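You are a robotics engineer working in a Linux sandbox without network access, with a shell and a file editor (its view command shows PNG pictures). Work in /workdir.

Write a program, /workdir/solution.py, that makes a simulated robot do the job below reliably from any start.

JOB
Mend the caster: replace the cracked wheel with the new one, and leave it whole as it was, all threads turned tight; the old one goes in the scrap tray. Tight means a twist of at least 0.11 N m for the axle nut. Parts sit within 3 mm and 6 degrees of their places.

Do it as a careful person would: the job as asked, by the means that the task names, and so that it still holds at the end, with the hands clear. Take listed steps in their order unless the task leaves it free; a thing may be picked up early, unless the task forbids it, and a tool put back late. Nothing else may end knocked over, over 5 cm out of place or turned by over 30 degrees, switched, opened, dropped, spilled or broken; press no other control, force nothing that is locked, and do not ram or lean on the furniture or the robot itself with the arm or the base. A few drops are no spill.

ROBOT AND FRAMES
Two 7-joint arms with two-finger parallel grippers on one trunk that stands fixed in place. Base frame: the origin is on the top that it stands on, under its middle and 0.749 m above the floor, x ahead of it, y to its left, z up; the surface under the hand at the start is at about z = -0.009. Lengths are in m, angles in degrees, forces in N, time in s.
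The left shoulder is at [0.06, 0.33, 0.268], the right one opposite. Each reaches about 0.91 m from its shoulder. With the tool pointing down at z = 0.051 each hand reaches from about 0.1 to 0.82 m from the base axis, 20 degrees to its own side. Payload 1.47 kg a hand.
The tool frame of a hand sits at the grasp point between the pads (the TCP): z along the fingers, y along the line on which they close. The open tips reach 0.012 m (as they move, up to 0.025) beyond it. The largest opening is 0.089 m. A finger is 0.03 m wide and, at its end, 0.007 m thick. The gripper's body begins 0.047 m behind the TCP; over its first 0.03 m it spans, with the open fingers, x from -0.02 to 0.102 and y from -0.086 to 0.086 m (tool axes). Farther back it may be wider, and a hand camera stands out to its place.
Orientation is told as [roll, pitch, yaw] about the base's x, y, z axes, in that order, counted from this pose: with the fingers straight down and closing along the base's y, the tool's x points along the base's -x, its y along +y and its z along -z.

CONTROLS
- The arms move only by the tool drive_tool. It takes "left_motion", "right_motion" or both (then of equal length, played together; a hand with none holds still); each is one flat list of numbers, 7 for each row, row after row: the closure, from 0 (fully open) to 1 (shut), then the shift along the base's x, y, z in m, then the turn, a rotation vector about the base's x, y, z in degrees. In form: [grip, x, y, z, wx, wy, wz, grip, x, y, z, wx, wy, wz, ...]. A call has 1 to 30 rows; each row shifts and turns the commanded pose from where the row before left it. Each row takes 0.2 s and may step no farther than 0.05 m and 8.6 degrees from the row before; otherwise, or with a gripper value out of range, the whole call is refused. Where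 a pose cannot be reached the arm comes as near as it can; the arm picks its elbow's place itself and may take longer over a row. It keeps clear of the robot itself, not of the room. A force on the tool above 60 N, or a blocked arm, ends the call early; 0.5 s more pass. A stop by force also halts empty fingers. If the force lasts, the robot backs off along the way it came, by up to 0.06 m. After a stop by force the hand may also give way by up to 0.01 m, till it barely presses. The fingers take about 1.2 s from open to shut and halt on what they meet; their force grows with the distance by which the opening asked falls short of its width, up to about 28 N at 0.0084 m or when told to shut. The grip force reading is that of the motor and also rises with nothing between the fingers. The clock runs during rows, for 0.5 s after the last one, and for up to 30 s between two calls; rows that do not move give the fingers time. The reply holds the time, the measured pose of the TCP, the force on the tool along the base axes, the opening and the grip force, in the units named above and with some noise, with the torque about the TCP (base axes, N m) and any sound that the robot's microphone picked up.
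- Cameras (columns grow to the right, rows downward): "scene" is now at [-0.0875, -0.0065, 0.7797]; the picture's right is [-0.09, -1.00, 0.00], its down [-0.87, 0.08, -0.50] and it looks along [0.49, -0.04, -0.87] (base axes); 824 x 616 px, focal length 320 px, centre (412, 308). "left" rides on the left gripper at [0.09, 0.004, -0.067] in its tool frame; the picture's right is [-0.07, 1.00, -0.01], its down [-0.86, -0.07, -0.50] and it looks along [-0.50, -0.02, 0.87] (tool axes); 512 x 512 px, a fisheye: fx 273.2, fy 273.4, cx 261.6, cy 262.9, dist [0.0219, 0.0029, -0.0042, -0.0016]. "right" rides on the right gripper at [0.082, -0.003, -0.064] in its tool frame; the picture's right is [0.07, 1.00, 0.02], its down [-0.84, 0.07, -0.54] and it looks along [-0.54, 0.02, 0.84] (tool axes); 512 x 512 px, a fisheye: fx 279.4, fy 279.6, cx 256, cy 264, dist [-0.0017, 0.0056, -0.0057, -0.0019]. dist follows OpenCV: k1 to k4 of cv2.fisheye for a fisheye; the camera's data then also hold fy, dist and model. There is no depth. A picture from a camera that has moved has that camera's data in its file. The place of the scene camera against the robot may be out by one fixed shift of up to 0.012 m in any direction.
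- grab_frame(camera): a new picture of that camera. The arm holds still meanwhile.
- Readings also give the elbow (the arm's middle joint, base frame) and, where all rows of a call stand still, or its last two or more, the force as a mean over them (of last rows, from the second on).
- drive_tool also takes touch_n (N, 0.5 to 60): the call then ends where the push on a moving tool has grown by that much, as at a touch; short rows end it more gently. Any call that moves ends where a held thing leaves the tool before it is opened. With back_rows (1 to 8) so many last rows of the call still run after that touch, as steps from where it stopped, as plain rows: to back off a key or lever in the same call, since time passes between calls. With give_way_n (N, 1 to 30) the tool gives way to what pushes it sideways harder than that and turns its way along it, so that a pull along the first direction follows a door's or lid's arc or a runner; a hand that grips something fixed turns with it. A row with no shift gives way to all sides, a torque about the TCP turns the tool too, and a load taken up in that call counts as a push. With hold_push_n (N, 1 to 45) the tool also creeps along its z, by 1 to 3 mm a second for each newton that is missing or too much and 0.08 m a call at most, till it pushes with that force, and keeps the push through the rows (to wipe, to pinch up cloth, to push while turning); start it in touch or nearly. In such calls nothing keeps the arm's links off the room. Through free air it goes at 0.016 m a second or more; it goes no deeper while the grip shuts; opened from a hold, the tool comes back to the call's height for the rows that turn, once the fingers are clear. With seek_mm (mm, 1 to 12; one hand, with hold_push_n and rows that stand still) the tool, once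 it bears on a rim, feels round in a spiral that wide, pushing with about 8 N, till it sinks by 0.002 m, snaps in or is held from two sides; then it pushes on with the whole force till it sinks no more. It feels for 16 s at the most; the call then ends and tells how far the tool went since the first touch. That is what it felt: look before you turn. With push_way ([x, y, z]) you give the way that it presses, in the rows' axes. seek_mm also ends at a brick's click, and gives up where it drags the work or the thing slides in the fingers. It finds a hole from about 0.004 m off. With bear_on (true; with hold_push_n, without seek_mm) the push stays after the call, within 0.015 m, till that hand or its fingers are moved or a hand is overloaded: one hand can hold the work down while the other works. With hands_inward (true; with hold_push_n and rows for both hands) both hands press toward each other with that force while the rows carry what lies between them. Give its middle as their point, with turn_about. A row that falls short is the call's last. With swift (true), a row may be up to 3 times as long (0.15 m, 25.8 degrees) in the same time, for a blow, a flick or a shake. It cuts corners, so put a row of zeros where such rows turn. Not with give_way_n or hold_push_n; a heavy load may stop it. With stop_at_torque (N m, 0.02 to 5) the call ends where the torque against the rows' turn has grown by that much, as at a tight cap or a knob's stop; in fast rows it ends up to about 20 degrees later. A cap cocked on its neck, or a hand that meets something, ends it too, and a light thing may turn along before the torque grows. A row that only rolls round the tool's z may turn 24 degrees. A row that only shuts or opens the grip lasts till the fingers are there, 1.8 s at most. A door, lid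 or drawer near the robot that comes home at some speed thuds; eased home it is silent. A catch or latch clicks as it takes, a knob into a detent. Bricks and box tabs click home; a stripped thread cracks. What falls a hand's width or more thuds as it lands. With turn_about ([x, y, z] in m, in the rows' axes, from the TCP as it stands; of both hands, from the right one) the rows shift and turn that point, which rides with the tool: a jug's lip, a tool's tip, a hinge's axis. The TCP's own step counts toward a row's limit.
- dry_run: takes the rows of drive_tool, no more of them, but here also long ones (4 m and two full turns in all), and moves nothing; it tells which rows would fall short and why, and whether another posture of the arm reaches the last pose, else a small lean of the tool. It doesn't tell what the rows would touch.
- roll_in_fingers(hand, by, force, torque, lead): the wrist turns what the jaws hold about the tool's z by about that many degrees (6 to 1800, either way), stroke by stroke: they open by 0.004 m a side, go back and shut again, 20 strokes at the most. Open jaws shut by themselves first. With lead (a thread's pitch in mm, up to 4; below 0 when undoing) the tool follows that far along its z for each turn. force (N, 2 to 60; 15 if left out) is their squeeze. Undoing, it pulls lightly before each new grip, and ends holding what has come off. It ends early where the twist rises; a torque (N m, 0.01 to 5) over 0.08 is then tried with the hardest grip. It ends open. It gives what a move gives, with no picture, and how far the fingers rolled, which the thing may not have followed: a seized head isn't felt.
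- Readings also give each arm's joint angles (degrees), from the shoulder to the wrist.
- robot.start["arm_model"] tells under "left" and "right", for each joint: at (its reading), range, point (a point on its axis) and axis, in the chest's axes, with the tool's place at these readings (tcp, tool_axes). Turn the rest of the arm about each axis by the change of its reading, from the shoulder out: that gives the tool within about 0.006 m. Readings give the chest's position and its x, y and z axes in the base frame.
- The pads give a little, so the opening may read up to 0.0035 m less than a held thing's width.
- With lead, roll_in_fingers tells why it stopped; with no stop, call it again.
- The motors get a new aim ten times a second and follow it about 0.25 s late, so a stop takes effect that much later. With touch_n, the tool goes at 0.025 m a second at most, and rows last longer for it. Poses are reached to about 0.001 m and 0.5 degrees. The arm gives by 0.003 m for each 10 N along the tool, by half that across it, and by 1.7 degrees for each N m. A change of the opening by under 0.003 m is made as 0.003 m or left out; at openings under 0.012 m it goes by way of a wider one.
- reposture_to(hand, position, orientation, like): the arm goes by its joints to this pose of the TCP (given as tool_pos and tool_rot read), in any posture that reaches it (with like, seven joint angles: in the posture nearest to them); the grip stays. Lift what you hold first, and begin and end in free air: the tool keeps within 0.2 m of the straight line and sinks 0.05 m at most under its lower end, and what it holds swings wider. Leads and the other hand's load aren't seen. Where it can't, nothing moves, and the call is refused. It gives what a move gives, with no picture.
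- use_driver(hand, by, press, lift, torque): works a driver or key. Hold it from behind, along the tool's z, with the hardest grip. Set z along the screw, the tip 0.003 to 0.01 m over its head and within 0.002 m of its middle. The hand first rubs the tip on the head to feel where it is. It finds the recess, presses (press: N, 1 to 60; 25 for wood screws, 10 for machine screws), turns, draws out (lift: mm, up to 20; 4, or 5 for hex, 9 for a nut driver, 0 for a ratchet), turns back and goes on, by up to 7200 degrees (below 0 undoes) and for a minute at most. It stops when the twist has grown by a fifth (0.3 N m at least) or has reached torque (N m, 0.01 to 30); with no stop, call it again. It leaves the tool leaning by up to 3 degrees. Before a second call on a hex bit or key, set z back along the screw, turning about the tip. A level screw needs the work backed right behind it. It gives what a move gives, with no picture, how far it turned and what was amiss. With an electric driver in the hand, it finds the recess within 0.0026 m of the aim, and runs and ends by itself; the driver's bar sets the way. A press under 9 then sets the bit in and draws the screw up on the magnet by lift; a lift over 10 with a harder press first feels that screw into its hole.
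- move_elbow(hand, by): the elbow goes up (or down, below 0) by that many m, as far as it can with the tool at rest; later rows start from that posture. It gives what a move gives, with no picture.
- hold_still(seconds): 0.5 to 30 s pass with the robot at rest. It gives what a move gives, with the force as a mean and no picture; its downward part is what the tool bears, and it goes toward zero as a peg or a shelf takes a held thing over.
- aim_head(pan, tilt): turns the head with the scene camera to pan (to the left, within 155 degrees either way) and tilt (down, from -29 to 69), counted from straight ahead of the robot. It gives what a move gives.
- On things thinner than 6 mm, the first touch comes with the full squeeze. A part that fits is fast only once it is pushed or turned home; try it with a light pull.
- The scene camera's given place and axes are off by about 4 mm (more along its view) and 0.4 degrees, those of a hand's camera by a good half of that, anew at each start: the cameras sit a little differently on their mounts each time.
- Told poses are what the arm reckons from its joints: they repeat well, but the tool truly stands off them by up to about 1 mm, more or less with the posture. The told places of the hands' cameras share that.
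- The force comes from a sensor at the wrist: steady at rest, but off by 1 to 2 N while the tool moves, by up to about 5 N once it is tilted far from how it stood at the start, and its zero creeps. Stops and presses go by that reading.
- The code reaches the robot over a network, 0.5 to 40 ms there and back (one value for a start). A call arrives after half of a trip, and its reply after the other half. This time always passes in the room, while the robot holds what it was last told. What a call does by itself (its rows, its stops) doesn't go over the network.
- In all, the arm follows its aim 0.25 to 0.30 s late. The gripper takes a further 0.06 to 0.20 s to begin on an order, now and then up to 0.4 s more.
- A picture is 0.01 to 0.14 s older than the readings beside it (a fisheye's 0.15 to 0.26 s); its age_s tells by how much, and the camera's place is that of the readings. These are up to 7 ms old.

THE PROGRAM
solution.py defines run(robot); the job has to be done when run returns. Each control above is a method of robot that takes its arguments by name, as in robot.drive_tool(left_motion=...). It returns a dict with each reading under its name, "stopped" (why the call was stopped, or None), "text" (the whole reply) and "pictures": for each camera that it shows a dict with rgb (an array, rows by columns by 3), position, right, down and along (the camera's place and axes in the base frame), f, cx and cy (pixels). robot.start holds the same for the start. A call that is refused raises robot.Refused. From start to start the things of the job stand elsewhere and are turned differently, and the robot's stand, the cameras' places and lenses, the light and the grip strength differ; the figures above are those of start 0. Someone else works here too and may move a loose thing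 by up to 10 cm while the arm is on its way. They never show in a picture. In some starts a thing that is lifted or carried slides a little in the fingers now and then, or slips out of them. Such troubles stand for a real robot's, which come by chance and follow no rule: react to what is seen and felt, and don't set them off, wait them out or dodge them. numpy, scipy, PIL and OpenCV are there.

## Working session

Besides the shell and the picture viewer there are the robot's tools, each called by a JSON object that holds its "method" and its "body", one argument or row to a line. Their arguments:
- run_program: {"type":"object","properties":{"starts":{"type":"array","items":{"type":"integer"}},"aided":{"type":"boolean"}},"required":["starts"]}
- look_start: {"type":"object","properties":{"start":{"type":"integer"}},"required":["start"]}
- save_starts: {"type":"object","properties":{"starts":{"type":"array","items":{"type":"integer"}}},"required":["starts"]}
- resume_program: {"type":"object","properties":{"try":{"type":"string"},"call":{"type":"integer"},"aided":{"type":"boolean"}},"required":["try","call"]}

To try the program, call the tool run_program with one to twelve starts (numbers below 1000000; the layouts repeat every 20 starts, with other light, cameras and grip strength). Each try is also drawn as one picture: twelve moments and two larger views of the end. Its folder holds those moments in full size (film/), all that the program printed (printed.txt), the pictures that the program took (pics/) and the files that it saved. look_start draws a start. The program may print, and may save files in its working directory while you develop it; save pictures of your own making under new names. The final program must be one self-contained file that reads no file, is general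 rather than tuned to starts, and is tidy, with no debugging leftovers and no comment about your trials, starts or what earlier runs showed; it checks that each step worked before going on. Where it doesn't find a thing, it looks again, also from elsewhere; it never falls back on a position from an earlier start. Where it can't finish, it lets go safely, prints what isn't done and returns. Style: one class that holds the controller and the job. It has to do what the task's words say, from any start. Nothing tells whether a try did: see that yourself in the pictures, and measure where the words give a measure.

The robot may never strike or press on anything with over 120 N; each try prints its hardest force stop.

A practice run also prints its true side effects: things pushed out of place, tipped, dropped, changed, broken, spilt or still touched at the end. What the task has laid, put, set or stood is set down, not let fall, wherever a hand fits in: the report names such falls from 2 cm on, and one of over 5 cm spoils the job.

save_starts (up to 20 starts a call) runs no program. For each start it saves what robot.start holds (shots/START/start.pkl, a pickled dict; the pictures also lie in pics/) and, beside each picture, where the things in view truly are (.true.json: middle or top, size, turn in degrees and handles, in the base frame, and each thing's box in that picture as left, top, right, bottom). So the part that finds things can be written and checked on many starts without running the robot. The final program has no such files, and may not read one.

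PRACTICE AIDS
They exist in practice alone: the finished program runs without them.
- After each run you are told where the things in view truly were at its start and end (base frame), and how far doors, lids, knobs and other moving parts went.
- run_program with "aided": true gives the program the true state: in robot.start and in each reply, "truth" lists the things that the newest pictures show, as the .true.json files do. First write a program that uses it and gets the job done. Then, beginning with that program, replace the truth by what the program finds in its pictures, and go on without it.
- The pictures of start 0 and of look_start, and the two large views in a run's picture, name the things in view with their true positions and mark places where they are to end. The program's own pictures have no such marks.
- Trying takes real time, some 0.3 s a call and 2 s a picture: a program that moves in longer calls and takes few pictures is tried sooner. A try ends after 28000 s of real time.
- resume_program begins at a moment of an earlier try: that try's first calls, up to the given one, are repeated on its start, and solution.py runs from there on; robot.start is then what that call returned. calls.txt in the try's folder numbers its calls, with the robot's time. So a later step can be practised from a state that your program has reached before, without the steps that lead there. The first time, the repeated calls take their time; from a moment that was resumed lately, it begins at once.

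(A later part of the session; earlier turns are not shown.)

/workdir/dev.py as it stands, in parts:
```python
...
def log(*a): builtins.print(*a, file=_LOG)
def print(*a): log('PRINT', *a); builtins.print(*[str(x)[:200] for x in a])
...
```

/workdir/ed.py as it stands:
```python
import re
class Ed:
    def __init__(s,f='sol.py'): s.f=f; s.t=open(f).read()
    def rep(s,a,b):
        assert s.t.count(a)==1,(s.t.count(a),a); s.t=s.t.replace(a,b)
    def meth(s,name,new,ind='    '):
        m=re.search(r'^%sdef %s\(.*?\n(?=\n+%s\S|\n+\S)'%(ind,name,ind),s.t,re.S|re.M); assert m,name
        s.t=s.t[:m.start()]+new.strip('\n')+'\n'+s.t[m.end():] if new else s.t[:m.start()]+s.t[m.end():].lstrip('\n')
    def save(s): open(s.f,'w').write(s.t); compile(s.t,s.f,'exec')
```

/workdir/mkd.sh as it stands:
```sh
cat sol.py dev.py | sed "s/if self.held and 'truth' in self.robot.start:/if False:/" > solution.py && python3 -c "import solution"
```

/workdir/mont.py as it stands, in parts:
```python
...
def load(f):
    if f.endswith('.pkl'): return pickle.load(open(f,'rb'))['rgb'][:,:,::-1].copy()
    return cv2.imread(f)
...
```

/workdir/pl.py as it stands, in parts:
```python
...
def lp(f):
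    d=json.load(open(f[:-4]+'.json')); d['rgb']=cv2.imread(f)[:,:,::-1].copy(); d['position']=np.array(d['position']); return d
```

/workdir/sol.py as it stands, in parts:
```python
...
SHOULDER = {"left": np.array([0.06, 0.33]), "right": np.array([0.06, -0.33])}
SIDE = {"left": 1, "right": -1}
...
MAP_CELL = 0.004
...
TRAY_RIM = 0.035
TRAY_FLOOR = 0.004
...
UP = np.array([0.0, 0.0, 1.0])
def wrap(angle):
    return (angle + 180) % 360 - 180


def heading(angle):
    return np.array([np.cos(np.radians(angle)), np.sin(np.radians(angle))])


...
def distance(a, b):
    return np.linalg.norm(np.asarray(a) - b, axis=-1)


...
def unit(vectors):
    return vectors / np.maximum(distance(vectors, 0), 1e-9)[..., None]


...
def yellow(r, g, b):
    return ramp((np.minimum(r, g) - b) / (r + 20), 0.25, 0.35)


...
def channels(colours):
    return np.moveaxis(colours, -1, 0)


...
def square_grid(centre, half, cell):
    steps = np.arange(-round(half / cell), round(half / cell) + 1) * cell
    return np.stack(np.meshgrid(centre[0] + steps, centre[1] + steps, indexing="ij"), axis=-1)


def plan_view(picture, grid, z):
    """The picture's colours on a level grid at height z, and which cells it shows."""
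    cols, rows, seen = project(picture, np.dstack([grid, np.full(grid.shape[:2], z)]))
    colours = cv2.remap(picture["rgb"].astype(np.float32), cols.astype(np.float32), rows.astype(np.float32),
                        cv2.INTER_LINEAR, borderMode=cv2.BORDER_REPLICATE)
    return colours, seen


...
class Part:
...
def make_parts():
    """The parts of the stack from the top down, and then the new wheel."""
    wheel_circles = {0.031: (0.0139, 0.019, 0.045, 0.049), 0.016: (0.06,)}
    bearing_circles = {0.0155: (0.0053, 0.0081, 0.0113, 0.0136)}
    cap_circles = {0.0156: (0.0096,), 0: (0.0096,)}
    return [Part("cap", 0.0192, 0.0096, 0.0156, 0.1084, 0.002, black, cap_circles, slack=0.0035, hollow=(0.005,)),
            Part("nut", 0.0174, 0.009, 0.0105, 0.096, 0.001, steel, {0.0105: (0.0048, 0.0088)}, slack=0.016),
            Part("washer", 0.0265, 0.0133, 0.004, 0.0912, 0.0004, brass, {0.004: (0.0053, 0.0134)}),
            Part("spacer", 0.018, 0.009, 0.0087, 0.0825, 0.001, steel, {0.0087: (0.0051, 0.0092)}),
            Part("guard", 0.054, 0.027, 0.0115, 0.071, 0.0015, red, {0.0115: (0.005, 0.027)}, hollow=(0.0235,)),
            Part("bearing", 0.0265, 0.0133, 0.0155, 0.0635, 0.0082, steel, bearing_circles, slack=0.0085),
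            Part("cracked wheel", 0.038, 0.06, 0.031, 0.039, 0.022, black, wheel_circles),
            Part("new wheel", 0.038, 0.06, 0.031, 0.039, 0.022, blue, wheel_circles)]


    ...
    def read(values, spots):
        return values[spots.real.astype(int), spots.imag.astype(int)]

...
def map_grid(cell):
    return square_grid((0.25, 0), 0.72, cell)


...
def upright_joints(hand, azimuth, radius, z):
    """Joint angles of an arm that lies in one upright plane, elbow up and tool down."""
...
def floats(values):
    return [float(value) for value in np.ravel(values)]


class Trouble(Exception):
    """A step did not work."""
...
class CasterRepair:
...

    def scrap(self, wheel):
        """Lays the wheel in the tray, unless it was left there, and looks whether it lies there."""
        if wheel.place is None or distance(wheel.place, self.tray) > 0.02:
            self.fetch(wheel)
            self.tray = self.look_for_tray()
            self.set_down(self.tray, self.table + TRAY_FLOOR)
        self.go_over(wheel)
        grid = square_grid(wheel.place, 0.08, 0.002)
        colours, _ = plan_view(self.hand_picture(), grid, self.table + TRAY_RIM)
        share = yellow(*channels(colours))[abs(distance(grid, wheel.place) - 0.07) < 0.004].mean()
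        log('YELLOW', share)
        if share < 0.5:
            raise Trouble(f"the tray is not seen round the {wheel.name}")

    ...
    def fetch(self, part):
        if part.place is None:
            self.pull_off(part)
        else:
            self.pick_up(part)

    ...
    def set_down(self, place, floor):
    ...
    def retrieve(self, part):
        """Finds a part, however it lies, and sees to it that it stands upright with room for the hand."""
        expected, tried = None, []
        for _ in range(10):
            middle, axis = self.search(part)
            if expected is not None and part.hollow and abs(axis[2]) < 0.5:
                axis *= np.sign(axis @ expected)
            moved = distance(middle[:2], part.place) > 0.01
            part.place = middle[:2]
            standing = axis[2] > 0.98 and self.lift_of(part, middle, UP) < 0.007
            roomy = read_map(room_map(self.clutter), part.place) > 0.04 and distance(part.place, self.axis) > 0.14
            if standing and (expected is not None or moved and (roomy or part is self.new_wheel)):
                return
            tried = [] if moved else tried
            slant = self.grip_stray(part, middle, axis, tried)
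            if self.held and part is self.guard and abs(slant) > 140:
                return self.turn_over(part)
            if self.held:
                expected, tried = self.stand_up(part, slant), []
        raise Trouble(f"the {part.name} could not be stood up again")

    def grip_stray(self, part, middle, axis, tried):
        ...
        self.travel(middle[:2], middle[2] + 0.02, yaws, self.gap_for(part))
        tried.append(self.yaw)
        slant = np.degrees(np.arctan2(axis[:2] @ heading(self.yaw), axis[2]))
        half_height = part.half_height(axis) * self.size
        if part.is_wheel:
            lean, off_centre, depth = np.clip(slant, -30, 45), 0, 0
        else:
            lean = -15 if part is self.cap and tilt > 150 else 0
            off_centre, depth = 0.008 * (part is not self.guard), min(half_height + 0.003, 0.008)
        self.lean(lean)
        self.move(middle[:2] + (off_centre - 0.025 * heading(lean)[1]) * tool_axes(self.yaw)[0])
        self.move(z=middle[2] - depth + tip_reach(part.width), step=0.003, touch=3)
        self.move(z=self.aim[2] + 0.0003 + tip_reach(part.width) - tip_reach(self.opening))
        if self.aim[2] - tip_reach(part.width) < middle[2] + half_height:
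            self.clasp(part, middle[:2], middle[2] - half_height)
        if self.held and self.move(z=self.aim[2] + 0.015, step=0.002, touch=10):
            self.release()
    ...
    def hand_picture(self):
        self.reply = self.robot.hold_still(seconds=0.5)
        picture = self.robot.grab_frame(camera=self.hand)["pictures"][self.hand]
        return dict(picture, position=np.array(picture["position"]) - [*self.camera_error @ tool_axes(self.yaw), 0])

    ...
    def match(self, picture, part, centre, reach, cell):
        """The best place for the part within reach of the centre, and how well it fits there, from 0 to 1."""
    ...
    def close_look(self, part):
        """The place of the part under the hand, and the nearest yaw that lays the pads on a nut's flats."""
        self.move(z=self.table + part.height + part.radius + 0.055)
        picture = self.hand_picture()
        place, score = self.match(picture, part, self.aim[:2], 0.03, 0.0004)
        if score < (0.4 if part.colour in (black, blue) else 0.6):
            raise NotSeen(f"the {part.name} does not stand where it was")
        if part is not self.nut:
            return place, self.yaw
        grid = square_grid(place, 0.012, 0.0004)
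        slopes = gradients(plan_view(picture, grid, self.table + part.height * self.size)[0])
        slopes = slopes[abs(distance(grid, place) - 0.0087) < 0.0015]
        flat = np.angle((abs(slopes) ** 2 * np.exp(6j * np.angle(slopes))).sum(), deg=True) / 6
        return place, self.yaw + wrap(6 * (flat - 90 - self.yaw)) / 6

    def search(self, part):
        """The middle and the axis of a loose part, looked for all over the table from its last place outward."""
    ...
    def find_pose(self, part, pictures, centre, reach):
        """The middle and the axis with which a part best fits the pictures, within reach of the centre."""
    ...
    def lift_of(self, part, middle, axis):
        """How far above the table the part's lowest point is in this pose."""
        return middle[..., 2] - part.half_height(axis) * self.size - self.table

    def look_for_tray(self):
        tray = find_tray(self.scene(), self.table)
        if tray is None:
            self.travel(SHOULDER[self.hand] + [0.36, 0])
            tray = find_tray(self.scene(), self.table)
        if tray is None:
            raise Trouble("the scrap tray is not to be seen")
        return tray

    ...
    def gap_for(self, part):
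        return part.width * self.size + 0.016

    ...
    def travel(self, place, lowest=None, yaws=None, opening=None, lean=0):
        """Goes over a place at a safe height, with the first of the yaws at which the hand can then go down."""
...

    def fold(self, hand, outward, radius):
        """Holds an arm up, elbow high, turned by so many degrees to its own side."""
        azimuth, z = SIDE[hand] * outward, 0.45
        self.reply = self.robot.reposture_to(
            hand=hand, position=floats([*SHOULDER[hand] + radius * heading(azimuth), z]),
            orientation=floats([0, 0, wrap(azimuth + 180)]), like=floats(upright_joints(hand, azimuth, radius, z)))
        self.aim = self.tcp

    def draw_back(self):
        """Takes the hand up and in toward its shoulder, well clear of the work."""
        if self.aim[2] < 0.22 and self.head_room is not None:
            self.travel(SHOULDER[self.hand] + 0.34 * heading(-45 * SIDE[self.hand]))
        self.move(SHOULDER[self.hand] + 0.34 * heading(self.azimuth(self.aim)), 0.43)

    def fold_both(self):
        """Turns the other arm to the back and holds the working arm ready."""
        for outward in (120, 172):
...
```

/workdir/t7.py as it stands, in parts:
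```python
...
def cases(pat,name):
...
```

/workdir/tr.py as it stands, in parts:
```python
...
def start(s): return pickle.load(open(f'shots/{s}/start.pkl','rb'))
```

{"method": "resume_program", "body": {
  "try": "031_start131",
  "call": 153
}}

```text
start 131: the program ran to its end; ended at 455 s after 96 calls; force stops 0; side effects: cw wheel old is still touched; picture: runs/032_start131/film.png
truly, at the start (base frame, m): new wheel middle [0.291, -0.126, 0.013], turned -83.0 degrees; thread guard middle [0.245, 0.031, 0.072], turned -85.0 degrees; axle spacer middle [0.245, 0.031, 0.082], turned -85.0 degrees; thick washer middle [0.245, 0.031, 0.088], turned -85.0 degrees; axle nut middle [0.245, 0.031, 0.096], turned -85.0 degrees; axle cap middle [0.245, 0.031, 0.111], turned -85.0 degrees; cracked wheel middle [0.245, 0.031, 0.051], turned -85.0 degrees; scrap top [0.244, 0.234, 0.002], turned -86.0 degrees; caster leaflet middle [0.483, -0.181, 0.124], turned -87.0 degrees; rubber mallet middle [0.545, 0.559, 0.027], turned -81.0 degrees; scrap tray middle [0.244, 0.234, 0.016], turned -86.0 degrees; duct tape middle [0.543, 0.203, 0.024], turned -29.0 degrees
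truly, at the end (base frame, m): wheel bearing middle [0.245, 0.031, 0.035], turned -85.0 degrees; new wheel middle [0.291, -0.126, 0.013], turned -83.0 degrees; wheel bearing middle [0.342, 0.476, 0.006], turned -86.0 degrees; thread guard middle [0.441, 0.453, 0.004], turned -84.0 degrees; axle spacer middle [0.367, 0.4, 0.002], turned -86.0 degrees; thick washer middle [0.407, 0.332, 0.0], turned -101.0 degrees; axle nut middle [0.259, -0.238, 0.003], turned 128.0 degrees; axle cap middle [0.166, -0.121, 0.006], turned -83.0 degrees; cracked wheel middle [0.398, 0.206, 0.421], turned -46.0 degrees; scrap top [0.244, 0.234, 0.002], turned -86.0 degrees
[-61.9, 33.7, 124.4, 143.8, -31.5, 61.1, 25.9] [-165.9, 6.4, -6.6, 72.2, 0.6, 101.6, -0.6] [0.2441 0.0308 0.1722]
0.192 xxxxxxxxxxxxx
0.202 xxxxxxxxxxxxx
0.207 xxxoooooooooo
0.212 xxxoooooooooo
0.217 xxooooooooooo
0.222 xoooooooooooo
0.232 ooooooooooooo
-50 0.34 it found no way there; nothing moved [-61.4, 33.7, 139.8, 109.7, -21.2, 97.1, 22.6]
ok -50 0.36 [48.0, -18.2, 1.6, 98.5, 0.5, 99.7, -0.8]
ok -40 0.4 [43.0, -10.2, -2.6, 91.0, -0.4, 99.4, 0.4]
ok -20 0.36 [19.4, -17.9, 0.6, 98.3, 0.1, 99.7, -0.2]
```

```bash
cd /workdir && sed -n 160,215p runs/031_start130/log.txt | cut -c1-200; grep STATE runs/031_start130/log.txt;  grep -n -A8 "> grip (washer" runs/031_start132/log.txt | tail -10 | cut -c1-200; grep STATE runs/031_start132/log.txt
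```

```text
    #105 pic 10 left
      T thick washer [0.466, 0.122, -0.008] yaw 36.0 tilt 0 [-0.01, -0.006]
    #107 drive  t 334.7 [0.41, 0.1466, 0.1629] [0.0, 0.2, -117.7] F [-0.1, 0.1, 0.0] M [0.0, -0.01, 0.01] g 0.0889  
    #108 hold_  t 335.7 [0.4105, 0.1462, 0.163] [-0.1, 0.2, -117.7] F [0.0, 0.1, 0.0] M [-0.02, 0.0, 0.01] g 0.0889  
    #109 pic 11 left
> find_pose (washer,(pic,pic),[0.4905, 0.104],0.1400)
< find_pose ([0.4642, 0.1208, -0.0073],[-0.0009, -0.0087, 1.0])
    #111 drive  t 338.3 [0.4663, 0.1204, 0.1629] [-0.1, 0.2, -117.2] F [-0.2, 0.1, 0.1] M [-0.02, -0.04, 0.01] g 0.0889  
    #112 hold_  t 339.3 [0.4663, 0.1204, 0.1629] [0.0, 0.2, -117.2] F [-0.1, 0.1, 0.0] M [-0.02, -0.03, 0.01] g 0.0889  
    #113 pic 12 left
    #115 drive  t 340.4 [0.3863, 0.1617, 0.163] [0.2, 0.2, -117.2] F [-0.1, 0.1, -0.1] M [-0.03, -0.02, 0.0] g 0.0889  
    #116 hold_  t 341.5 [0.3868, 0.1612, 0.1631] [0.0, 0.2, -117.2] F [0.0, 0.1, 0.0] M [-0.02, -0.01, 0.01] g 0.0889  
    #117 pic 13 left
> find_pose (washer,(pic,pic),[0.4642, 0.1208],0.0200)
< find_pose ([0.4645, 0.1206, -0.0073],[0.0066, -0.0106, 0.9999])
< search ([0.4645, 0.1206, -0.0073],[0.0066, -0.0106, 0.9999])
> grip_stray (washer,[0.4645, 0.1206, -0.0073],[0.0066, -0.0106, 0.9999],())
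    #119 drive  t 344.3 [0.4654, 0.1213, 0.1635] [0.2, -0.1, 179.7] F [0.1, 0.3, 0.1] M [-0.05, 0.0, 0.01] g 0.0424  
    #120 drive  t 345.0 [0.4737, 0.121, 0.1638] [0.2, -0.1, 179.9] F [-0.2, 0.1, 0.0] M [-0.04, -0.04, 0.0] g 0.0424  
    #121 drive {'touch_n': 3} t 351.5 [0.4728, 0.1209, 0.0763] [0.2, -0.1, 179.9] F [0.1, 0.0, 0.1] M [-0.01, 0.01, 0.01] g 0.0424  
    #122 drive {'touch_n': 3} t 356.2 [0.473, 0.1208, 0.0151] [0.2, 0.0, 179.9] F [0.1, 0.2, 0.0] M [-0.04, 0.02, 0.01] g 0.0424  
    #123 drive  t 357.0 [0.4729, 0.1211, 0.017] [0.2, -0.1, 179.9] F [0.1, 0.2, 0.2] M [-0.04, 0.01, 0.0] g 0.0424  
    #124 drive  t 358.3 [0.473, 0.1212, 0.0183] [0.2, -0.1, 179.9] F [-0.2, 0.9, 3.6] M [0.01, 0.02, 0.0] g 0.0  
    #125 drive  t 359.6 [0.4728, 0.1205, 0.0168] [0.1, 0.2, 179.9] F [0.0, 0.1, 0.0] M [-0.02, 0.0, 0.01] g 0.0421  
    #126 drive  t 363.1 [0.4729, 0.1207, 0.1644] [0.1, 0.3, 179.9] F [-0.1, 0.0, -0.1] M [-0.01, -0.02, 0.01] g 0.0421  
< grip_stray -0.3795
> search (washer)
    #128 drive  t 365.3 [0.4661, 0.1201, 0.1633] [0.0, 0.3, -117.0] F [-0.1, 0.1, -0.2] M [-0.03, -0.03, 0.01] g 0.0889  
    #129 hold_  t 366.3 [0.4665, 0.1201, 0.1637] [0.0, 0.3, -117.2] F [-0.2, 0.0, 0.1] M [-0.01, -0.03, 0.01] g 0.0889  
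    #130 pic 14 left
      T thick washer [0.467, 0.125, -0.008] yaw 34.0 tilt 0 [-0.01, -0.006]
    #132 drive  t 367.6 [0.3863, 0.1618, 0.1636] [0.1, 0.3, -117.2] F [0.1, 0.1, 0.0] M [-0.01, 0.01, 0.01] g 0.0889  
    #133 hold_  t 368.6 [0.3868, 0.1615, 0.1637] [0.0, 0.3, -117.2] F [0.0, 0.0, 0.1] M [0.0, 0.0, 0.01] g 0.0889  
    #134 pic 15 left
> find_pose (washer,(pic,pic),[0.4645, 0.1206],0.1400)
< find_pose ([0.4657, 0.1243, -0.0073],[0.0133, -0.0051, 0.9999])
    #136 drive  t 371.2 [0.4664, 0.1241, 0.1632] [-0.1, 0.3, -117.2] F [-0.1, 0.0, -0.2] M [-0.02, -0.02, 0.0] g 0.0889  
    #137 hold_  t 372.2 [0.4665, 0.1241, 0.1635] [0.0, 0.3, -117.2] F [0.0, 0.0, -0.2] M [-0.01, -0.01, 0.01] g 0.0889  
    #138 pic 16 left
    #140 drive  t 373.4 [0.3861, 0.165, 0.1638] [0.2, 0.3, -117.3] F [0.1, 0.1, 0.1] M [-0.02, 0.01, 0.01] g 0.0889  
    #141 hold_  t 374.4 [0.3861, 0.165, 0.1638] [0.0, 0.3, -117.2] F [0.2, 0.0, 0.1] M [-0.01, 0.02, 0.01] g 0.0889  
    #142 pic 17 left
> find_pose (washer,(pic,pic),[0.4657, 0.1243],0.0200)
< find_pose ([0.4659, 0.1242, -0.0074],[0.0042, -0.0017, 1.0])
< search ([0.4659, 0.1242, -0.0074],[0.0042, -0.0017, 1.0])
> grip_stray (washer,[0.4659, 0.1242, -0.0074],[0.0042, -0.0017, 1.0],(179.7000))
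    #144 drive  t 378.0 [0.4666, 0.124, 0.1637] [-0.1, -0.1, 150.1] F [-0.2, 0.2, -0.1] M [-0.04, -0.03, 0.0] g 0.0421  
    #145 drive  t 378.8 [0.4732, 0.1199, 0.1641] [-0.1, 0.0, 150.3] F [-0.2, 0.0, 0.1] M [-0.01, -0.03, 0.01] g 0.0421  
    #146 drive {'touch_n': 3} t 385.3 [0.4729, 0.1199, 0.0769] [-0.1, -0.1, 150.3] F [-0.1, 0.2, 0.1] M [-0.03, -0.02, 0.01] g 0.0421  
    #147 drive {'touch_n': 3} t 390.0 [0.4735, 0.1203, 0.0162] [-0.1, 0.0, 150.3] F [-0.2, 0.2, 0.2] M [-0.04, -0.04, 0.01] g 0.0421  
    #148 drive  t 390.7 [0.4734, 0.1203, 0.0174] [-0.1, 0.0, 150.3] F [-0.1, 0.2, 0.1] M [-0.04, -0.01, 0.0] g 0.0421  
    #149 drive  t 392.2 [0.4734, 0.1203, 0.0174] [-0.1, 0.0, 150.3] F [-0.2, 0.2, 0.1] M [-0.04, -0.03, 0.0] g 0.0  
    #150 drive  t 393.8 [0.4734, 0.1203, 0.0174] [-0.1, 0.0, 150.3] F [-0.1, 0.1, 0.2] M [-0.03, -0.02, 0.0] g 0.0421  
    #151 drive  t 397.3 [0.4732, 0.1205, 0.165] [-0.1, 0.0, 150.3] F [-0.4, 0.0, -0.1] M [0.0, -0.06, 0.0] g 0.0421  
< grip_stray -0.2571
> search (washer)
STATE table -0.0094 size 0.9790 axis [0.2779, -0.0263] scene [0.0101, 0.0023] cam ([0.0032, -0.0027],[0.0024, -0.0027])
--
450:> grip (washer,[0.5068, -0.0008],-0.0063)
451-    #302 drive  t 625.5 [0.5064, 0.0, 0.0331] [0.0, 0.0, 152.6] F [-0.1, -0.1, -0.5] M [0.0, 0.0, -0.01] g 0.0432  
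452-    #303 drive {'touch_n': 3} t 627.0 [0.5064, -0.0004, 0.0176] [0.0, 0.0, 152.6] F [0.0, -0.2, -0.3] M [0.02, 0.01, -0.01] g 0.0432  
453-    #304 drive  t 628.4 [0.5064, -0.0005, 0.0187] [0.0, 0.0, 152.6] F [-0.1, 0.1, -0.4] M [-0.02, 0.0, -0.02] g 0.0264  
454-< grip True
455-    #305 drive  t 632.0 [0.5065, -0.0, 0.1658] [0.0, 0.0, 152.6] F [-0.1, 0.1, -0.6] M [-0.02, -0.02, -0.02] g 0.026  
456-> slip_on (washer)
457-    #307 drive  t 634.3 [0.286, -0.0316, 0.1652] [0.0, 0.1, 122.6] F [-0.2, 0.2, -0.8] M [-0.04, -0.04, -0.03] g 0.0256  
458-    #308 drive {'touch_n': 4} t 635.9 [0.286, -0.0317, 0.1425] [0.0, 0.1, 122.7] F [-0.1, 0.1, -0.5] M [-0.01, -0.02, -0.02] g 0.0256  
STATE table -0.0063 size 1.0040 axis [0.2863, -0.0322] scene [0.0037, 0.0022] cam ([0.0021, 0.0016],[0.0023, 0.0014],[0.0033, 0.0022],[0.0028, 0.0016],[0.0024, 0.0025],[0.0027, 0.002])
```

```bash
cd /workdir && cp sol.py sol_v3.py && cat > /tmp/e.py <<'E'
from ed import *
e=Ed()
e.t=e.t.replace('steel','grey')
e.rep('0.039, 0.022, black, wheel_circles','0.039, 0.022, grey, wheel_circles')
e.rep('''        place, score = self.match(picture, part, self.aim[:2], 0.03, 0.0004)
        if score < (0.4 if part.colour in (black, blue) else 0.6):''','''        place, score = self.match(picture, part, self.aim[:2], 0.03, 0.0008 if part.is_wheel else 0.0004)
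        if score < (0.4 if part.is_wheel or part is self.cap else 0.6):''')
e.rep('''        if score < (0.52 if part.colour is grey else 0.42):''','''        if score < (0.52 if part.colour is grey and not part.is_wheel else 0.42):''')
e.meth('scrap','''
    def scrap(self, wheel):
        if wheel.place is None or not self.lies_in_tray(wheel):
            self.fetch(wheel)
            self.tray = self.look_for_tray()
            outward = self.tray - SHOULDER[self.hand]
            elbow_room = np.clip(0.225 - np.linalg.norm(outward), 0, 0.012)
            self.set_down(self.tray + elbow_room * unit(outward), self.table + TRAY_FLOOR)
            if not self.lies_in_tray(wheel):
                raise Trouble(f"the tray is not seen round the {wheel.name}")
''')
e.rep('''    def look_for_tray(self):''','''    def lies_in_tray(self, wheel):
        self.travel(wheel.place, self.table + 0.12, opening=self.gap_for(wheel))
        wheel.place, _ = self.close_look(wheel)
        grid = square_grid(wheel.place, 0.08, 0.002)
        colours, _ = plan_view(self.hand_picture(), grid, self.table + TRAY_RIM)
        around = colours[abs(distance(grid, wheel.place) - 0.07) < 0.004]
        return distance(wheel.place, self.tray) < 0.125 and yellow(*channels(around)).mean() > 0.5

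    def look_for_tray(self):''')
e.rep('self.lift_of(part, middle, UP) < 0.007','self.lift_of(part, middle, UP) < 0.005 + 0.22 * part.radius')
e.rep('(roomy or part is self.new_wheel)','(roomy or part.is_wheel)')
e.rep('''            off_centre, depth = 0.008 * (part is not self.guard), min(half_height + 0.003, 0.008)''','''            off_centre, depth = 0.008 * (part is not self.guard and tilt > 30), 0.008''')
e.meth('fold','''
    def fold(self, hand, outward, radius):
        """Holds an arm up, elbow high, turned by so many degrees to its own side."""
        azimuth, z = SIDE[hand] * outward, 0.45
        for reach in radius + np.array([0, 0.02, -0.02, 0.04]):
            try:
                self.reply = self.robot.reposture_to(
                    hand=hand, position=floats([*SHOULDER[hand] + reach * heading(azimuth), z]),
                    orientation=floats([0, 0, wrap(azimuth + 180)]),
                    like=floats(upright_joints(hand, azimuth, reach, z)))
            except self.robot.Refused:
                continue
            self.aim = self.tcp
            return
        raise Trouble(f"the {hand} arm finds no way to its upright posture")
''')
e.save()
E
PYTHONPATH=. python3 /tmp/e.py && cat pl.py && grep -n "grey" sol.py | cut -c1-140; grep -h "< find_pose" runs/031_start13[1469]/log.txt | awk 'NR%12==1' | head -30
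```

```text
import json,cv2,numpy as np
def lp(f):
    d=json.load(open(f[:-4]+'.json')); d['rgb']=cv2.imread(f)[:,:,::-1].copy(); d['position']=np.array(d['position']); return d
88:def grey(r, g, b):
199:            Part("nut", 0.0174, 0.009, 0.0105, 0.096, 0.001, grey, {0.0105: (0.0048, 0.0088)}, slack=0.016),
201:            Part("spacer", 0.018, 0.009, 0.0087, 0.0825, 0.001, grey, {0.0087: (0.0051, 0.0092)}),
203:            Part("bearing", 0.0265, 0.0133, 0.0155, 0.0635, 0.0082, grey, bearing_circles, slack=0.0085),
204:            Part("cracked wheel", 0.038, 0.06, 0.031, 0.039, 0.022, grey, wheel_circles),
928:        if score < (0.52 if part.colour is grey and not part.is_wheel else 0.42):
< find_pose ([0.3942, 0.5783, 0.0208],[-0.0562, 0.0794, 0.9953])
< find_pose ([0.3978, 0.5752, 0.021],[-0.0506, 0.0141, 0.9986])
< find_pose ([0.3965, 0.577, 0.0217],[-0.0364, 0.0131, 0.9993])
< find_pose ([0.3964, 0.5763, 0.0216],[-0.0522, 0.0344, 0.998])
< find_pose ([0.3963, 0.5756, 0.0206],[-0.0317, 0.0305, 0.999])
< find_pose ([0.3972, 0.5752, 0.021],[-0.0468, 0.0357, 0.9983])
< find_pose ([0.3963, 0.5766, 0.0205],[-0.0481, 0.0278, 0.9985])
< find_pose ([0.3961, 0.5761, 0.0216],[-0.0376, 0.0341, 0.9987])
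< find_pose ([0.3959, 0.5756, 0.0214],[-0.0473, 0.0346, 0.9983])
< find_pose ([0.4369, 0.4673, 0.0092],[-0.0314, 0.0192, 0.9993])
< find_pose ([0.4054, 0.3221, 0.0059],[0.0255, 0.0012, 0.9997])
< find_pose ([0.4543, 0.5079, 0.0169],[-0.0677, 0.0119, 0.9976])
< find_pose ([0.1691, 0.0724, 0.0138],[0.0437, -0.0104, 0.999])
< find_pose ([0.1518, -0.116, 0.0127],[0.0282, 0.0496, 0.9984])
```

```bash
cd /workdir && cat > t8.py <<'E'
import re,glob,os,sys,pickle
import numpy as np, sol
from sol import *
from pl import lp
from t7 import cases
class R: start=pickle.load(open('shots/0/start.pkl','rb'))
for pat in ('runs/024*/log.txt','runs/03[01]*/log.txt'):
  for name in ('cracked','new'):
    last=None
    for d,p,tb,sz,c in cases(pat,name):
        if d==last: continue
        last=d
        j=CasterRepair(R); j.table,j.size=tb,sz; W=j.old_wheel if name=='cracked' else j.new_wheel
        pl,s=j.match(p,W,c,.03,.0008)
        grid=square_grid(pl,.08,.002); col,_=plan_view(p,grid,tb+TRAY_RIM)
        print(d[-3:],name[:3],'%.2f'%s,'y %.2f'%yellow(*channels(col[abs(distance(grid,pl)-.07)<.004])).mean(),end=' | ')
    print()
bp=sol.best_pose
def spy(*a):
    r=bp(*a); print('   ',np.round(r[0],3),np.round(r[1],2),'%.2f'%r[2]); return r
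sol.best_pose=spy
for d in ('131','134','136','139'):
    L=open(f'runs/031_start{d}/log.txt').read().split('\n')
    tb,sz=[float(x) for x in re.search(r'table (\S+) size (\S+)',[l for l in L if l.startswith('STATE')][0]).groups()]
    fs=sorted((x for x in glob.glob(f'runs/031_start{d}/pics/*.png') if not os.path.basename(x).startswith('000')),key=lambda x:int(os.path.basename(x).split('_')[0]))
    k=0
    for l in L:
        m=re.search(r'#\d+ pic (\d+)',l)
        if m: n=int(m.group(1))
        if l.startswith('> find_pose (cracked') and k<2:
            k+=1; c=np.array(eval(re.search(r'\[.*?\]',l).group(0)))
            j=CasterRepair(R); j.table,j.size=tb,sz; j.clutter=np.zeros(map_grid(MAP_CELL).shape[:2],bool)
            print(d,c)
            try: j.find_pose(j.old_wheel,[lp(fs[n-2]),lp(fs[n-1])],c,float(l.split(',')[-1][:-1]))
            except NotSeen: print('not seen')
E
python3 t8.py
```

```text
100 new 0.85 y 0.00 | 101 new 0.88 y 0.00 | 102 new 0.85 y 0.00 | 103 new 0.88 y 0.00 | 104 new 0.87 y 0.00 | 105 new 0.87 y 0.00 | 106 new 0.91 y 0.00 | 107 new 0.71 y 0.00 | 108 new 0.89 y 0.05 | 109 new 0.86 y 0.00 | 
132 cra 0.72 y 1.00 | 133 cra 0.68 y 1.00 | 134 cra 0.69 y 1.00 | 135 cra 0.64 y 1.00 | 136 cra 0.71 y 1.00 | 137 cra 0.62 y 1.00 | 138 cra 0.70 y 1.00 | 139 cra 0.63 y 1.00 | 
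116 new 0.88 y 0.00 | 117 new 0.87 y 0.00 | 118 new 0.86 y 0.00 | 119 new 0.87 y 0.00 | 125 new 0.85 y 0.00 | 132 new 0.85 y 0.00 | 133 new 0.86 y 0.04 | 135 new 0.87 y 0.00 | 137 new 0.85 y 0.03 | 138 new 0.84 y 0.00 | 139 new 0.91 y 0.00 | 
131 [0.3972 0.5757]
    [0.393 0.577 0.021] [ 0.03 -0.08 -1.  ] 0.53
131 [0.3942 0.5783]
    [0.392 0.577 0.022] [0.02 0.07 1.  ] 0.53
134 [0.3184 0.2083]
    [0.319 0.21  0.011] [-0.04 -0.05 -1.  ] 0.55
134 [0.3182 0.2082]
    [0.318 0.211 0.012] [-0.01  0.03  1.  ] 0.53
136 [0.2484 0.1893]
    [0.244 0.19  0.016] [-0.08 -0.04 -1.  ] 0.53
136 [0.248  0.1879]
    [0.245 0.19  0.016] [ 0.01 -0.07 -1.  ] 0.52
139 [ 0.3419 -0.1847]
    [ 0.343 -0.187  0.016] [-0.05 -0.05 -1.  ] 0.54
139 [ 0.3419 -0.1838]
    [ 0.343 -0.187  0.016] [-0.05 -0.04 -1.  ] 0.53
```

```bash
cd /workdir && bash mkd.sh
```

```text
(no output)
```

{"method": "run_program", "body": {
  "starts": [130,131,134,136,139,142,145,148,151,152,157,160],
  "aided": true
}}

```text
start 130: the program ran to its end; ended at 880 s after 351 calls; force stops 0; side effects: none; picture: runs/033_start130/film.png
truly, at the start (base frame, m): new wheel middle [0.163, -0.093, 0.005], turned 121.0 degrees; thread guard middle [0.278, -0.026, 0.066], turned -93.0 degrees; thick washer middle [0.278, -0.026, 0.082], turned -93.0 degrees; axle nut middle [0.278, -0.026, 0.09], turned -93.0 degrees; axle cap middle [0.278, -0.026, 0.104], turned -93.0 degrees; cracked wheel middle [0.278, -0.026, 0.044], turned -93.0 degrees; scrap top [0.315, 0.183, -0.005], turned -101.0 degrees; caster leaflet middle [0.468, -0.296, 0.119], turned -101.0 degrees; scrap tray middle [0.315, 0.183, 0.009], turned -101.0 degrees; duct tape middle [0.612, 0.119, 0.014], turned -124.0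 degrees; rubber mallet middle [0.611, 0.403, 0.019], turned -85.0 degrees
truly, at the end (base frame, m): new wheel middle [0.279, -0.027, 0.044], turned -165.0 degrees; thread guard middle [0.278, -0.027, 0.066], turned -93.0 degrees; axle spacer middle [0.278, -0.026, 0.076], turned -93.0 degrees; thick washer middle [0.278, -0.027, 0.082], turned -93.0 degrees; axle nut middle [0.278, -0.026, 0.09], turned -5.0 degrees; axle cap middle [0.278, -0.026, 0.104], turned -94.0 degrees; cracked wheel middle [0.317, 0.188, 0.01], turned -93.0 degrees; scrap top [0.315, 0.183, -0.005], turned -101.0 degrees; scrap tray middle [0.315, 0.183, 0.009], turned -101.0 degrees
The caster is mended and the cracked wheel lies in the scrap tray.
t 879.8

start 131: the program ran to its end; ended at 958 s after 386 calls; force stops 0; side effects: none; picture: runs/033_start131/film.png
truly, at the start (base frame, m): new wheel middle [0.291, -0.126, 0.013], turned -83.0 degrees; thread guard middle [0.245, 0.031, 0.072], turned -85.0 degrees; axle spacer middle [0.245, 0.031, 0.082], turned -85.0 degrees; thick washer middle [0.245, 0.031, 0.088], turned -85.0 degrees; axle nut middle [0.245, 0.031, 0.096], turned -85.0 degrees; axle cap middle [0.245, 0.031, 0.111], turned -85.0 degrees; cracked wheel middle [0.245, 0.031, 0.051], turned -85.0 degrees; scrap top [0.244, 0.234, 0.002], turned -86.0 degrees; caster leaflet middle [0.483, -0.181, 0.124], turned -87.0 degrees; rubber mallet middle [0.545, 0.559, 0.027], turned -81.0 degrees; scrap tray middle [0.244, 0.234, 0.016], turned -86.0 degrees; duct tape middle [0.543, 0.203, 0.024], turned -29.0 degrees
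truly, at the end (base frame, m): new wheel middle [0.245, 0.031, 0.051], turned 21.0 degrees; thread guard middle [0.246, 0.031, 0.072], turned -85.0 degrees; axle spacer middle [0.245, 0.031, 0.082], turned 120.0 degrees; thick washer middle [0.245, 0.031, 0.088], turned -87.0 degrees; axle nut middle [0.245, 0.031, 0.096], turned 118.0 degrees; axle cap middle [0.245, 0.031, 0.111], turned -44.0 degrees; cracked wheel middle [0.251, 0.231, 0.017], turned -85.0 degrees; scrap top [0.244, 0.234, 0.002], turned -86.0 degrees
Trying again to fit the spacer: the fingers missed the spacer.
The caster is mended and the cracked wheel lies in the scrap tray.
t 958.4

start 134: the program ran to its end; ended at 999 s after 416 calls; force stops 0; side effects: none; picture: runs/033_start134/film.png
truly, at the start (base frame, m): new wheel middle [0.28, -0.157, 0.006], turned 173.0 degrees; thread guard middle [0.302, -0.02, 0.07], turned -87.0 degrees; thick washer middle [0.302, -0.02, 0.087], turned -87.0 degrees; axle nut middle [0.302, -0.02, 0.095], turned -87.0 degrees; axle cap middle [0.302, -0.02, 0.11], turned -87.0 degrees; cracked wheel middle [0.302, -0.02, 0.047], turned -87.0 degrees; scrap top [0.318, 0.207, -0.005], turned -86.0 degrees; caster leaflet middle [0.579, -0.172, 0.131], turned -94.0 degrees; scrap tray middle [0.318, 0.207, 0.009], turned -86.0 degrees; duct tape middle [0.601, 0.199, 0.013], turned -42.0 degrees; washer rest middle [0.352, -0.36, -0.001], turned -70.0 degrees
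truly, at the end (base frame, m): new wheel middle [0.302, -0.02, 0.047], turned -172.0 degrees; thread guard middle [0.302, -0.02, 0.07], turned -89.0 degrees; thick washer middle [0.302, -0.02, 0.087], turned -89.0 degrees; axle cap middle [0.302, -0.02, 0.11], turned -134.0 degrees; cracked wheel middle [0.321, 0.208, 0.011], turned -87.0 degrees; scrap top [0.318, 0.207, -0.005], turned -86.0 degrees; scrap tray middle [0.318, 0.207, 0.009], turned -86.0 degrees
Trying again to fit the cap: the fingers missed the cap.
The caster is mended and the cracked wheel lies in the scrap tray.
t 999.2

start 136: the program ran to its end; ended at 1081 s after 502 calls; force stops 0; side effects: none; picture: runs/033_start136/film.png
truly, at the start (base frame, m): new wheel middle [0.188, -0.17, 0.012], turned 32.0 degrees; thread guard middle [0.215, -0.021, 0.072], turned -91.0 degrees; axle spacer middle [0.215, -0.021, 0.081], turned -91.0 degrees; thick washer middle [0.215, -0.021, 0.087], turned -91.0 degrees; axle nut middle [0.215, -0.021, 0.095], turned -91.0 degrees; axle cap middle [0.215, -0.021, 0.109], turned -91.0 degrees; cracked wheel middle [0.215, -0.021, 0.05], turned -91.0 degrees; scrap top [0.25, 0.187, 0.002], turned -101.0 degrees; duct tape middle [0.513, 0.171, 0.023], turned -38.0 degrees; rubber mallet middle [0.521, 0.466, 0.026], turned -113.0 degrees; scrap tray middle [0.25, 0.187, 0.015], turned -101.0 degrees; caster leaflet middle [0.446, -0.349, 0.13], turned -83.0 degrees
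truly, at the end (base frame, m): new wheel middle [0.216, -0.021, 0.05], turned 46.0 degrees; thread guard middle [0.216, -0.021, 0.072], turned 179.0 degrees; axle spacer middle [0.216, -0.021, 0.081], turned 107.0 degrees; thick washer middle [0.216, -0.021, 0.087], turned -137.0 degrees; axle nut middle [0.215, -0.021, 0.095], turned -6.0 degrees; axle cap middle [0.215, -0.021, 0.109], turned 8.0 degrees; cracked wheel middle [0.251, 0.189, 0.016], turned -91.0 degrees; scrap top [0.25, 0.187, 0.002], turned -101.0 degrees; scrap tray middle [0.25, 0.187, 0.015], turned -101.0 degrees
Trying again to take off the spacer: the spacer slipped out of the fingers.
Trying again to take off the bearing: the place for the bearing is not free.
The caster is mended and the cracked wheel lies in the scrap tray.
t 1081.2

start 139: the program ran to its end; ended at 861 s after 354 calls; force stops 0; side effects: none; picture: runs/033_start139/film.png
truly, at the start (base frame, m): new wheel middle [0.326, 0.212, 0.008], turned -8.0 degrees; thread guard middle [0.292, -0.021, 0.069], turned -92.0 degrees; thick washer middle [0.292, -0.021, 0.085], turned -92.0 degrees; axle nut middle [0.292, -0.021, 0.093], turned -92.0 degrees; axle cap middle [0.292, -0.021, 0.107], turned -92.0 degrees; cracked wheel middle [0.292, -0.021, 0.047], turned -92.0 degrees; scrap top [0.341, -0.183, -0.003], turned -78.0 degrees; caster leaflet middle [0.577, -0.206, 0.128], turned -86.0 degrees; scrap tray middle [0.341, -0.183, 0.01], turned -78.0 degrees; washer rest middle [0.246, -0.377, 0.001], turned -106.0 degrees; duct tape middle [0.575, 0.165, 0.018], turned -86.0 degrees
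truly, at the end (base frame, m): new wheel middle [0.292, -0.021, 0.047], turned 97.0 degrees; thread guard middle [0.292, -0.022, 0.069], turned -92.0 degrees; axle spacer middle [0.292, -0.021, 0.079], turned -92.0 degrees; thick washer middle [0.292, -0.021, 0.085], turned -93.0 degrees; axle nut middle [0.292, -0.021, 0.093], turned -6.0 degrees; axle cap middle [0.292, -0.021, 0.107], turned -107.0 degrees; cracked wheel middle [0.34, -0.185, 0.012], turned 163.0 degrees; scrap top [0.342, -0.183, -0.003], turned -78.0 degrees
The caster is mended and the cracked wheel lies in the scrap tray.
t 860.6

start 142: the program ran to its end; ended at 847 s after 353 calls; force stops 0; side effects: none; picture: runs/033_start142/film.png
truly, at the start (base frame, m): 
truly, at the end (base frame, m): new wheel middle [0.223, -0.14, 0.047], turned 89.0 degrees; thread guard middle [0.223, -0.14, 0.07], turned -85.0 degrees; thick washer middle [0.223, -0.14, 0.086], turned 117.0 degrees; axle cap middle [0.222, -0.14, 0.109], turned 110.0 degrees; cracked wheel middle [0.22, 0.108, 0.012], turned -85.0 degrees; scrap top [0.22, 0.106, -0.004], turned -81.0 degrees; scrap tray middle [0.22, 0.106, 0.01], turned -81.0 degrees
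The caster is mended and the cracked wheel lies in the scrap tray.
t 846.5

start 145: the program ran to its end; ended at 1040 s after 418 calls; force stops 0; side effects: none; picture: runs/033_start145/film.png
truly, at the start (base frame, m): new wheel middle [0.261, -0.319, 0.008], turned -22.0 degrees; thread guard middle [0.256, -0.128, 0.068], turned -87.0 degrees; axle spacer middle [0.256, -0.128, 0.078], turned -87.0 degrees; thick washer middle [0.256, -0.128, 0.084], turned -87.0 degrees; axle nut middle [0.256, -0.128, 0.092], turned -87.0 degrees; axle cap middle [0.256, -0.128, 0.107], turned -87.0 degrees; cracked wheel middle [0.256, -0.128, 0.047], turned -87.0 degrees; scrap top [0.272, 0.103, -0.003], turned -89.0 degrees; caster leaflet middle [0.565, -0.347, 0.123], turned -90.0 degrees; duct tape middle [0.542, 0.068, 0.018], turned -119.0 degrees; washer rest middle [0.259, -0.499, 0.001], turned -142.0 degrees; scrap tray middle [0.272, 0.103, 0.01], turned -89.0 degrees
truly, at the end (base frame, m): new wheel middle [0.257, -0.128, 0.047], turned -82.0 degrees; thread guard middle [0.256, -0.128, 0.068], turned -114.0 degrees; thick washer middle [0.256, -0.128, 0.084], turned -87.0 degrees; axle cap middle [0.256, -0.128, 0.107], turned -83.0 degrees; cracked wheel middle [0.271, 0.107, 0.012], turned -87.0 degrees; scrap top [0.273, 0.102, -0.003], turned -89.0 degrees; scrap tray middle [0.273, 0.102, 0.01], turned -89.0 degrees
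Trying again to take off the guard: the guard slipped out of the fingers.
The caster is mended and the cracked wheel lies in the scrap tray.
t 1040.0

start 148: the program ran to its end; ended at 915 s after 367 calls; force stops 0; side effects: none; picture: runs/033_start148/film.png
truly, at the start (base frame, m): new wheel middle [0.327, -0.329, 0.01], turned 86.0 degrees; thread guard middle [0.295, -0.138, 0.07], turned -85.0 degrees; thick washer middle [0.295, -0.138, 0.086], turned -85.0 degrees; axle nut middle [0.295, -0.138, 0.094], turned -85.0 degrees; axle cap middle [0.295, -0.138, 0.109], turned -85.0 degrees; cracked wheel middle [0.295, -0.138, 0.048], turned -85.0 degrees; scrap top [0.303, 0.092, -0.002], turned -88.0 degrees; scrap tray middle [0.303, 0.092, 0.011], turned -88.0 degrees; rubber mallet middle [0.532, 0.338, 0.023], turned -121.0 degrees; duct tape middle [0.625, 0.119, 0.019], turned -103.0 degrees; caster leaflet middle [0.601, -0.358, 0.134], turned -85.0 degrees
truly, at the end (base frame, m): new wheel middle [0.295, -0.138, 0.048], turned 160.0 degrees; thread guard middle [0.295, -0.138, 0.07], turned -174.0 degrees; thick washer middle [0.295, -0.138, 0.086], turned -85.0 degrees; axle cap middle [0.295, -0.138, 0.109], turned -97.0 degrees; cracked wheel middle [0.305, 0.097, 0.013], turned -85.0 degrees; scrap top [0.303, 0.092, -0.002], turned -88.0 degrees; scrap tray middle [0.303, 0.092, 0.011], turned -88.0 degrees
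The caster is mended and the cracked wheel lies in the scrap tray.
t 915.2

start 151: the program ran to its end; ended at 1002 s after 588 calls; force stops 0; side effects: none; picture: runs/033_start151/film.png
truly, at the start (base frame, m): new wheel middle [0.291, -0.126, 0.013], turned -83.0 degrees; thread guard middle [0.245, 0.031, 0.072], turned -85.0 degrees; thick washer middle [0.245, 0.031, 0.088], turned -85.0 degrees; axle nut middle [0.245, 0.031, 0.096], turned -85.0 degrees; axle cap middle [0.245, 0.031, 0.111], turned -85.0 degrees; cracked wheel middle [0.245, 0.031, 0.051], turned -85.0 degrees; scrap top [0.244, 0.234, 0.002], turned -86.0 degrees; caster leaflet middle [0.483, -0.181, 0.124], turned -87.0 degrees; scrap tray middle [0.244, 0.234, 0.016], turned -86.0 degrees; duct tape middle [0.543, 0.203, 0.024], turned -29.0 degrees; rubber mallet middle [0.545, 0.559, 0.027], turned -81.0 degrees
truly, at the end (base frame, m): wheel bearing middle [0.245, 0.031, 0.035], turned -85.0 degrees; new wheel middle [0.291, -0.126, 0.013], turned -83.0 degrees; wheel bearing middle [0.37, 0.489, 0.006], turned -85.0 degrees; thread guard middle [0.434, 0.424, 0.004], turned -84.0 degrees; axle spacer middle [0.346, 0.408, 0.002], turned -85.0 degrees; thick washer middle [0.421, 0.337, 0.0], turned -115.0 degrees; axle nut middle [0.267, -0.242, 0.003], turned 129.0 degrees; axle cap middle [0.167, -0.121, 0.006], turned -85.0 degrees; cracked wheel middle [0.255, 0.231, 0.017], turned 21.0 degrees; scrap top [0.244, 0.234, 0.002], turned -86.0 degrees
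Trying again to lay the cracked wheel in the scrap tray: the left arm fell short.
Trying again to lay the cracked wheel in the scrap tray: the left arm fell short.
Trying again to lay the cracked wheel in the scrap tray: the left arm fell short.
Trying again to lay the cracked wheel in the scrap tray: the left arm fell short.
Trying again to lay the cracked wheel in the scrap tray: the left arm fell short.
Stopped, because the left arm fell short. Not done: lay the cracked wheel in the scrap tray; fit the new wheel; fit the bearing; fit the guard; fit the spacer; fit the washer; fit the nut; fit the cap
t 1002.5

start 152: the program ran to its end; ended at 866 s after 349 calls; force stops 0; side effects: none; picture: runs/033_start152/film.png
truly, at the start (base frame, m): 
truly, at the end (base frame, m): new wheel middle [0.286, -0.032, 0.048], turned -18.0 degrees; thread guard middle [0.286, -0.032, 0.071], turned -85.0 degrees; thick washer middle [0.286, -0.032, 0.087], turned -85.0 degrees; axle cap middle [0.286, -0.032, 0.11], turned -45.0 degrees; cracked wheel middle [0.298, 0.189, 0.013], turned -85.0 degrees; scrap top [0.299, 0.19, -0.003], turned -84.0 degrees; scrap tray middle [0.299, 0.19, 0.01], turned -84.0 degrees
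The caster is mended and the cracked wheel lies in the scrap tray.
t 866.5

start 157: the program ran to its end; ended at 880 s after 369 calls; force stops 0; side effects: none; picture: runs/033_start157/film.png
truly, at the start (base frame, m): new wheel middle [0.236, -0.355, 0.007], turned 5.0 degrees; thread guard middle [0.224, -0.191, 0.069], turned -96.0 degrees; axle spacer middle [0.224, -0.191, 0.079], turned -96.0 degrees; thick washer middle [0.224, -0.191, 0.085], turned -96.0 degrees; axle nut middle [0.224, -0.191, 0.093], turned -96.0 degrees; axle cap middle [0.224, -0.191, 0.108], turned -96.0 degrees; cracked wheel middle [0.224, -0.191, 0.047], turned -96.0 degrees; scrap top [0.272, 0.032, -0.004], turned -89.0 degrees; caster leaflet middle [0.49, -0.481, 0.129], turned -97.0 degrees; scrap tray middle [0.272, 0.032, 0.009], turned -89.0 degrees
truly, at the end (base frame, m): new wheel middle [0.224, -0.191, 0.047], turned -100.0 degrees; thread guard middle [0.224, -0.191, 0.069], turned -94.0 degrees; thick washer middle [0.224, -0.191, 0.085], turned -97.0 degrees; axle cap middle [0.224, -0.191, 0.108], turned -95.0 degrees; cracked wheel middle [0.274, 0.033, 0.011], turned -100.0 degrees; scrap top [0.272, 0.032, -0.004], turned -89.0 degrees; scrap tray middle [0.272, 0.032, 0.009], turned -89.0 degrees
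The caster is mended and the cracked wheel lies in the scrap tray.
t 880.3

start 160: the program ran to its end; ended at 1134 s after 554 calls; force stops 0; side effects: none; picture: runs/033_start160/film.png
truly, at the start (base frame, m): new wheel middle [0.055, -0.145, 0.006], turned 89.0 degrees; thread guard middle [0.264, -0.085, 0.068], turned -86.0 degrees; thick washer middle [0.264, -0.085, 0.085], turned -86.0 degrees; axle nut middle [0.264, -0.085, 0.093], turned -86.0 degrees; axle cap middle [0.264, -0.085, 0.108], turned -86.0 degrees; cracked wheel middle [0.264, -0.085, 0.046], turned -86.0 degrees; scrap top [0.272, 0.121, -0.005], turned -87.0 degrees; scrap tray middle [0.272, 0.121, 0.009], turned -87.0 degrees; caster leaflet middle [0.511, -0.347, 0.123], turned -80.0 degrees; duct tape middle [0.558, 0.083, 0.014], turned -82.0 degrees
truly, at the end (base frame, m): new wheel middle [0.264, -0.086, 0.046], turned -31.0 degrees; thread guard middle [0.264, -0.085, 0.068], turned -176.0 degrees; axle spacer middle [0.264, -0.086, 0.078], turned -86.0 degrees; thick washer middle [0.264, -0.085, 0.085], turned -86.0 degrees; axle cap middle [0.264, -0.085, 0.108], turned 19.0 degrees; cracked wheel middle [0.273, 0.125, 0.01], turned -86.0 degrees; scrap top [0.272, 0.121, -0.005], turned -87.0 degrees; scrap tray middle [0.272, 0.121, 0.009], turned -87.0 degrees
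Trying again to take off the cap: the cap slipped out of the fingers.
The caster is mended and the cracked wheel lies in the scrap tray.
t 1133.6
```

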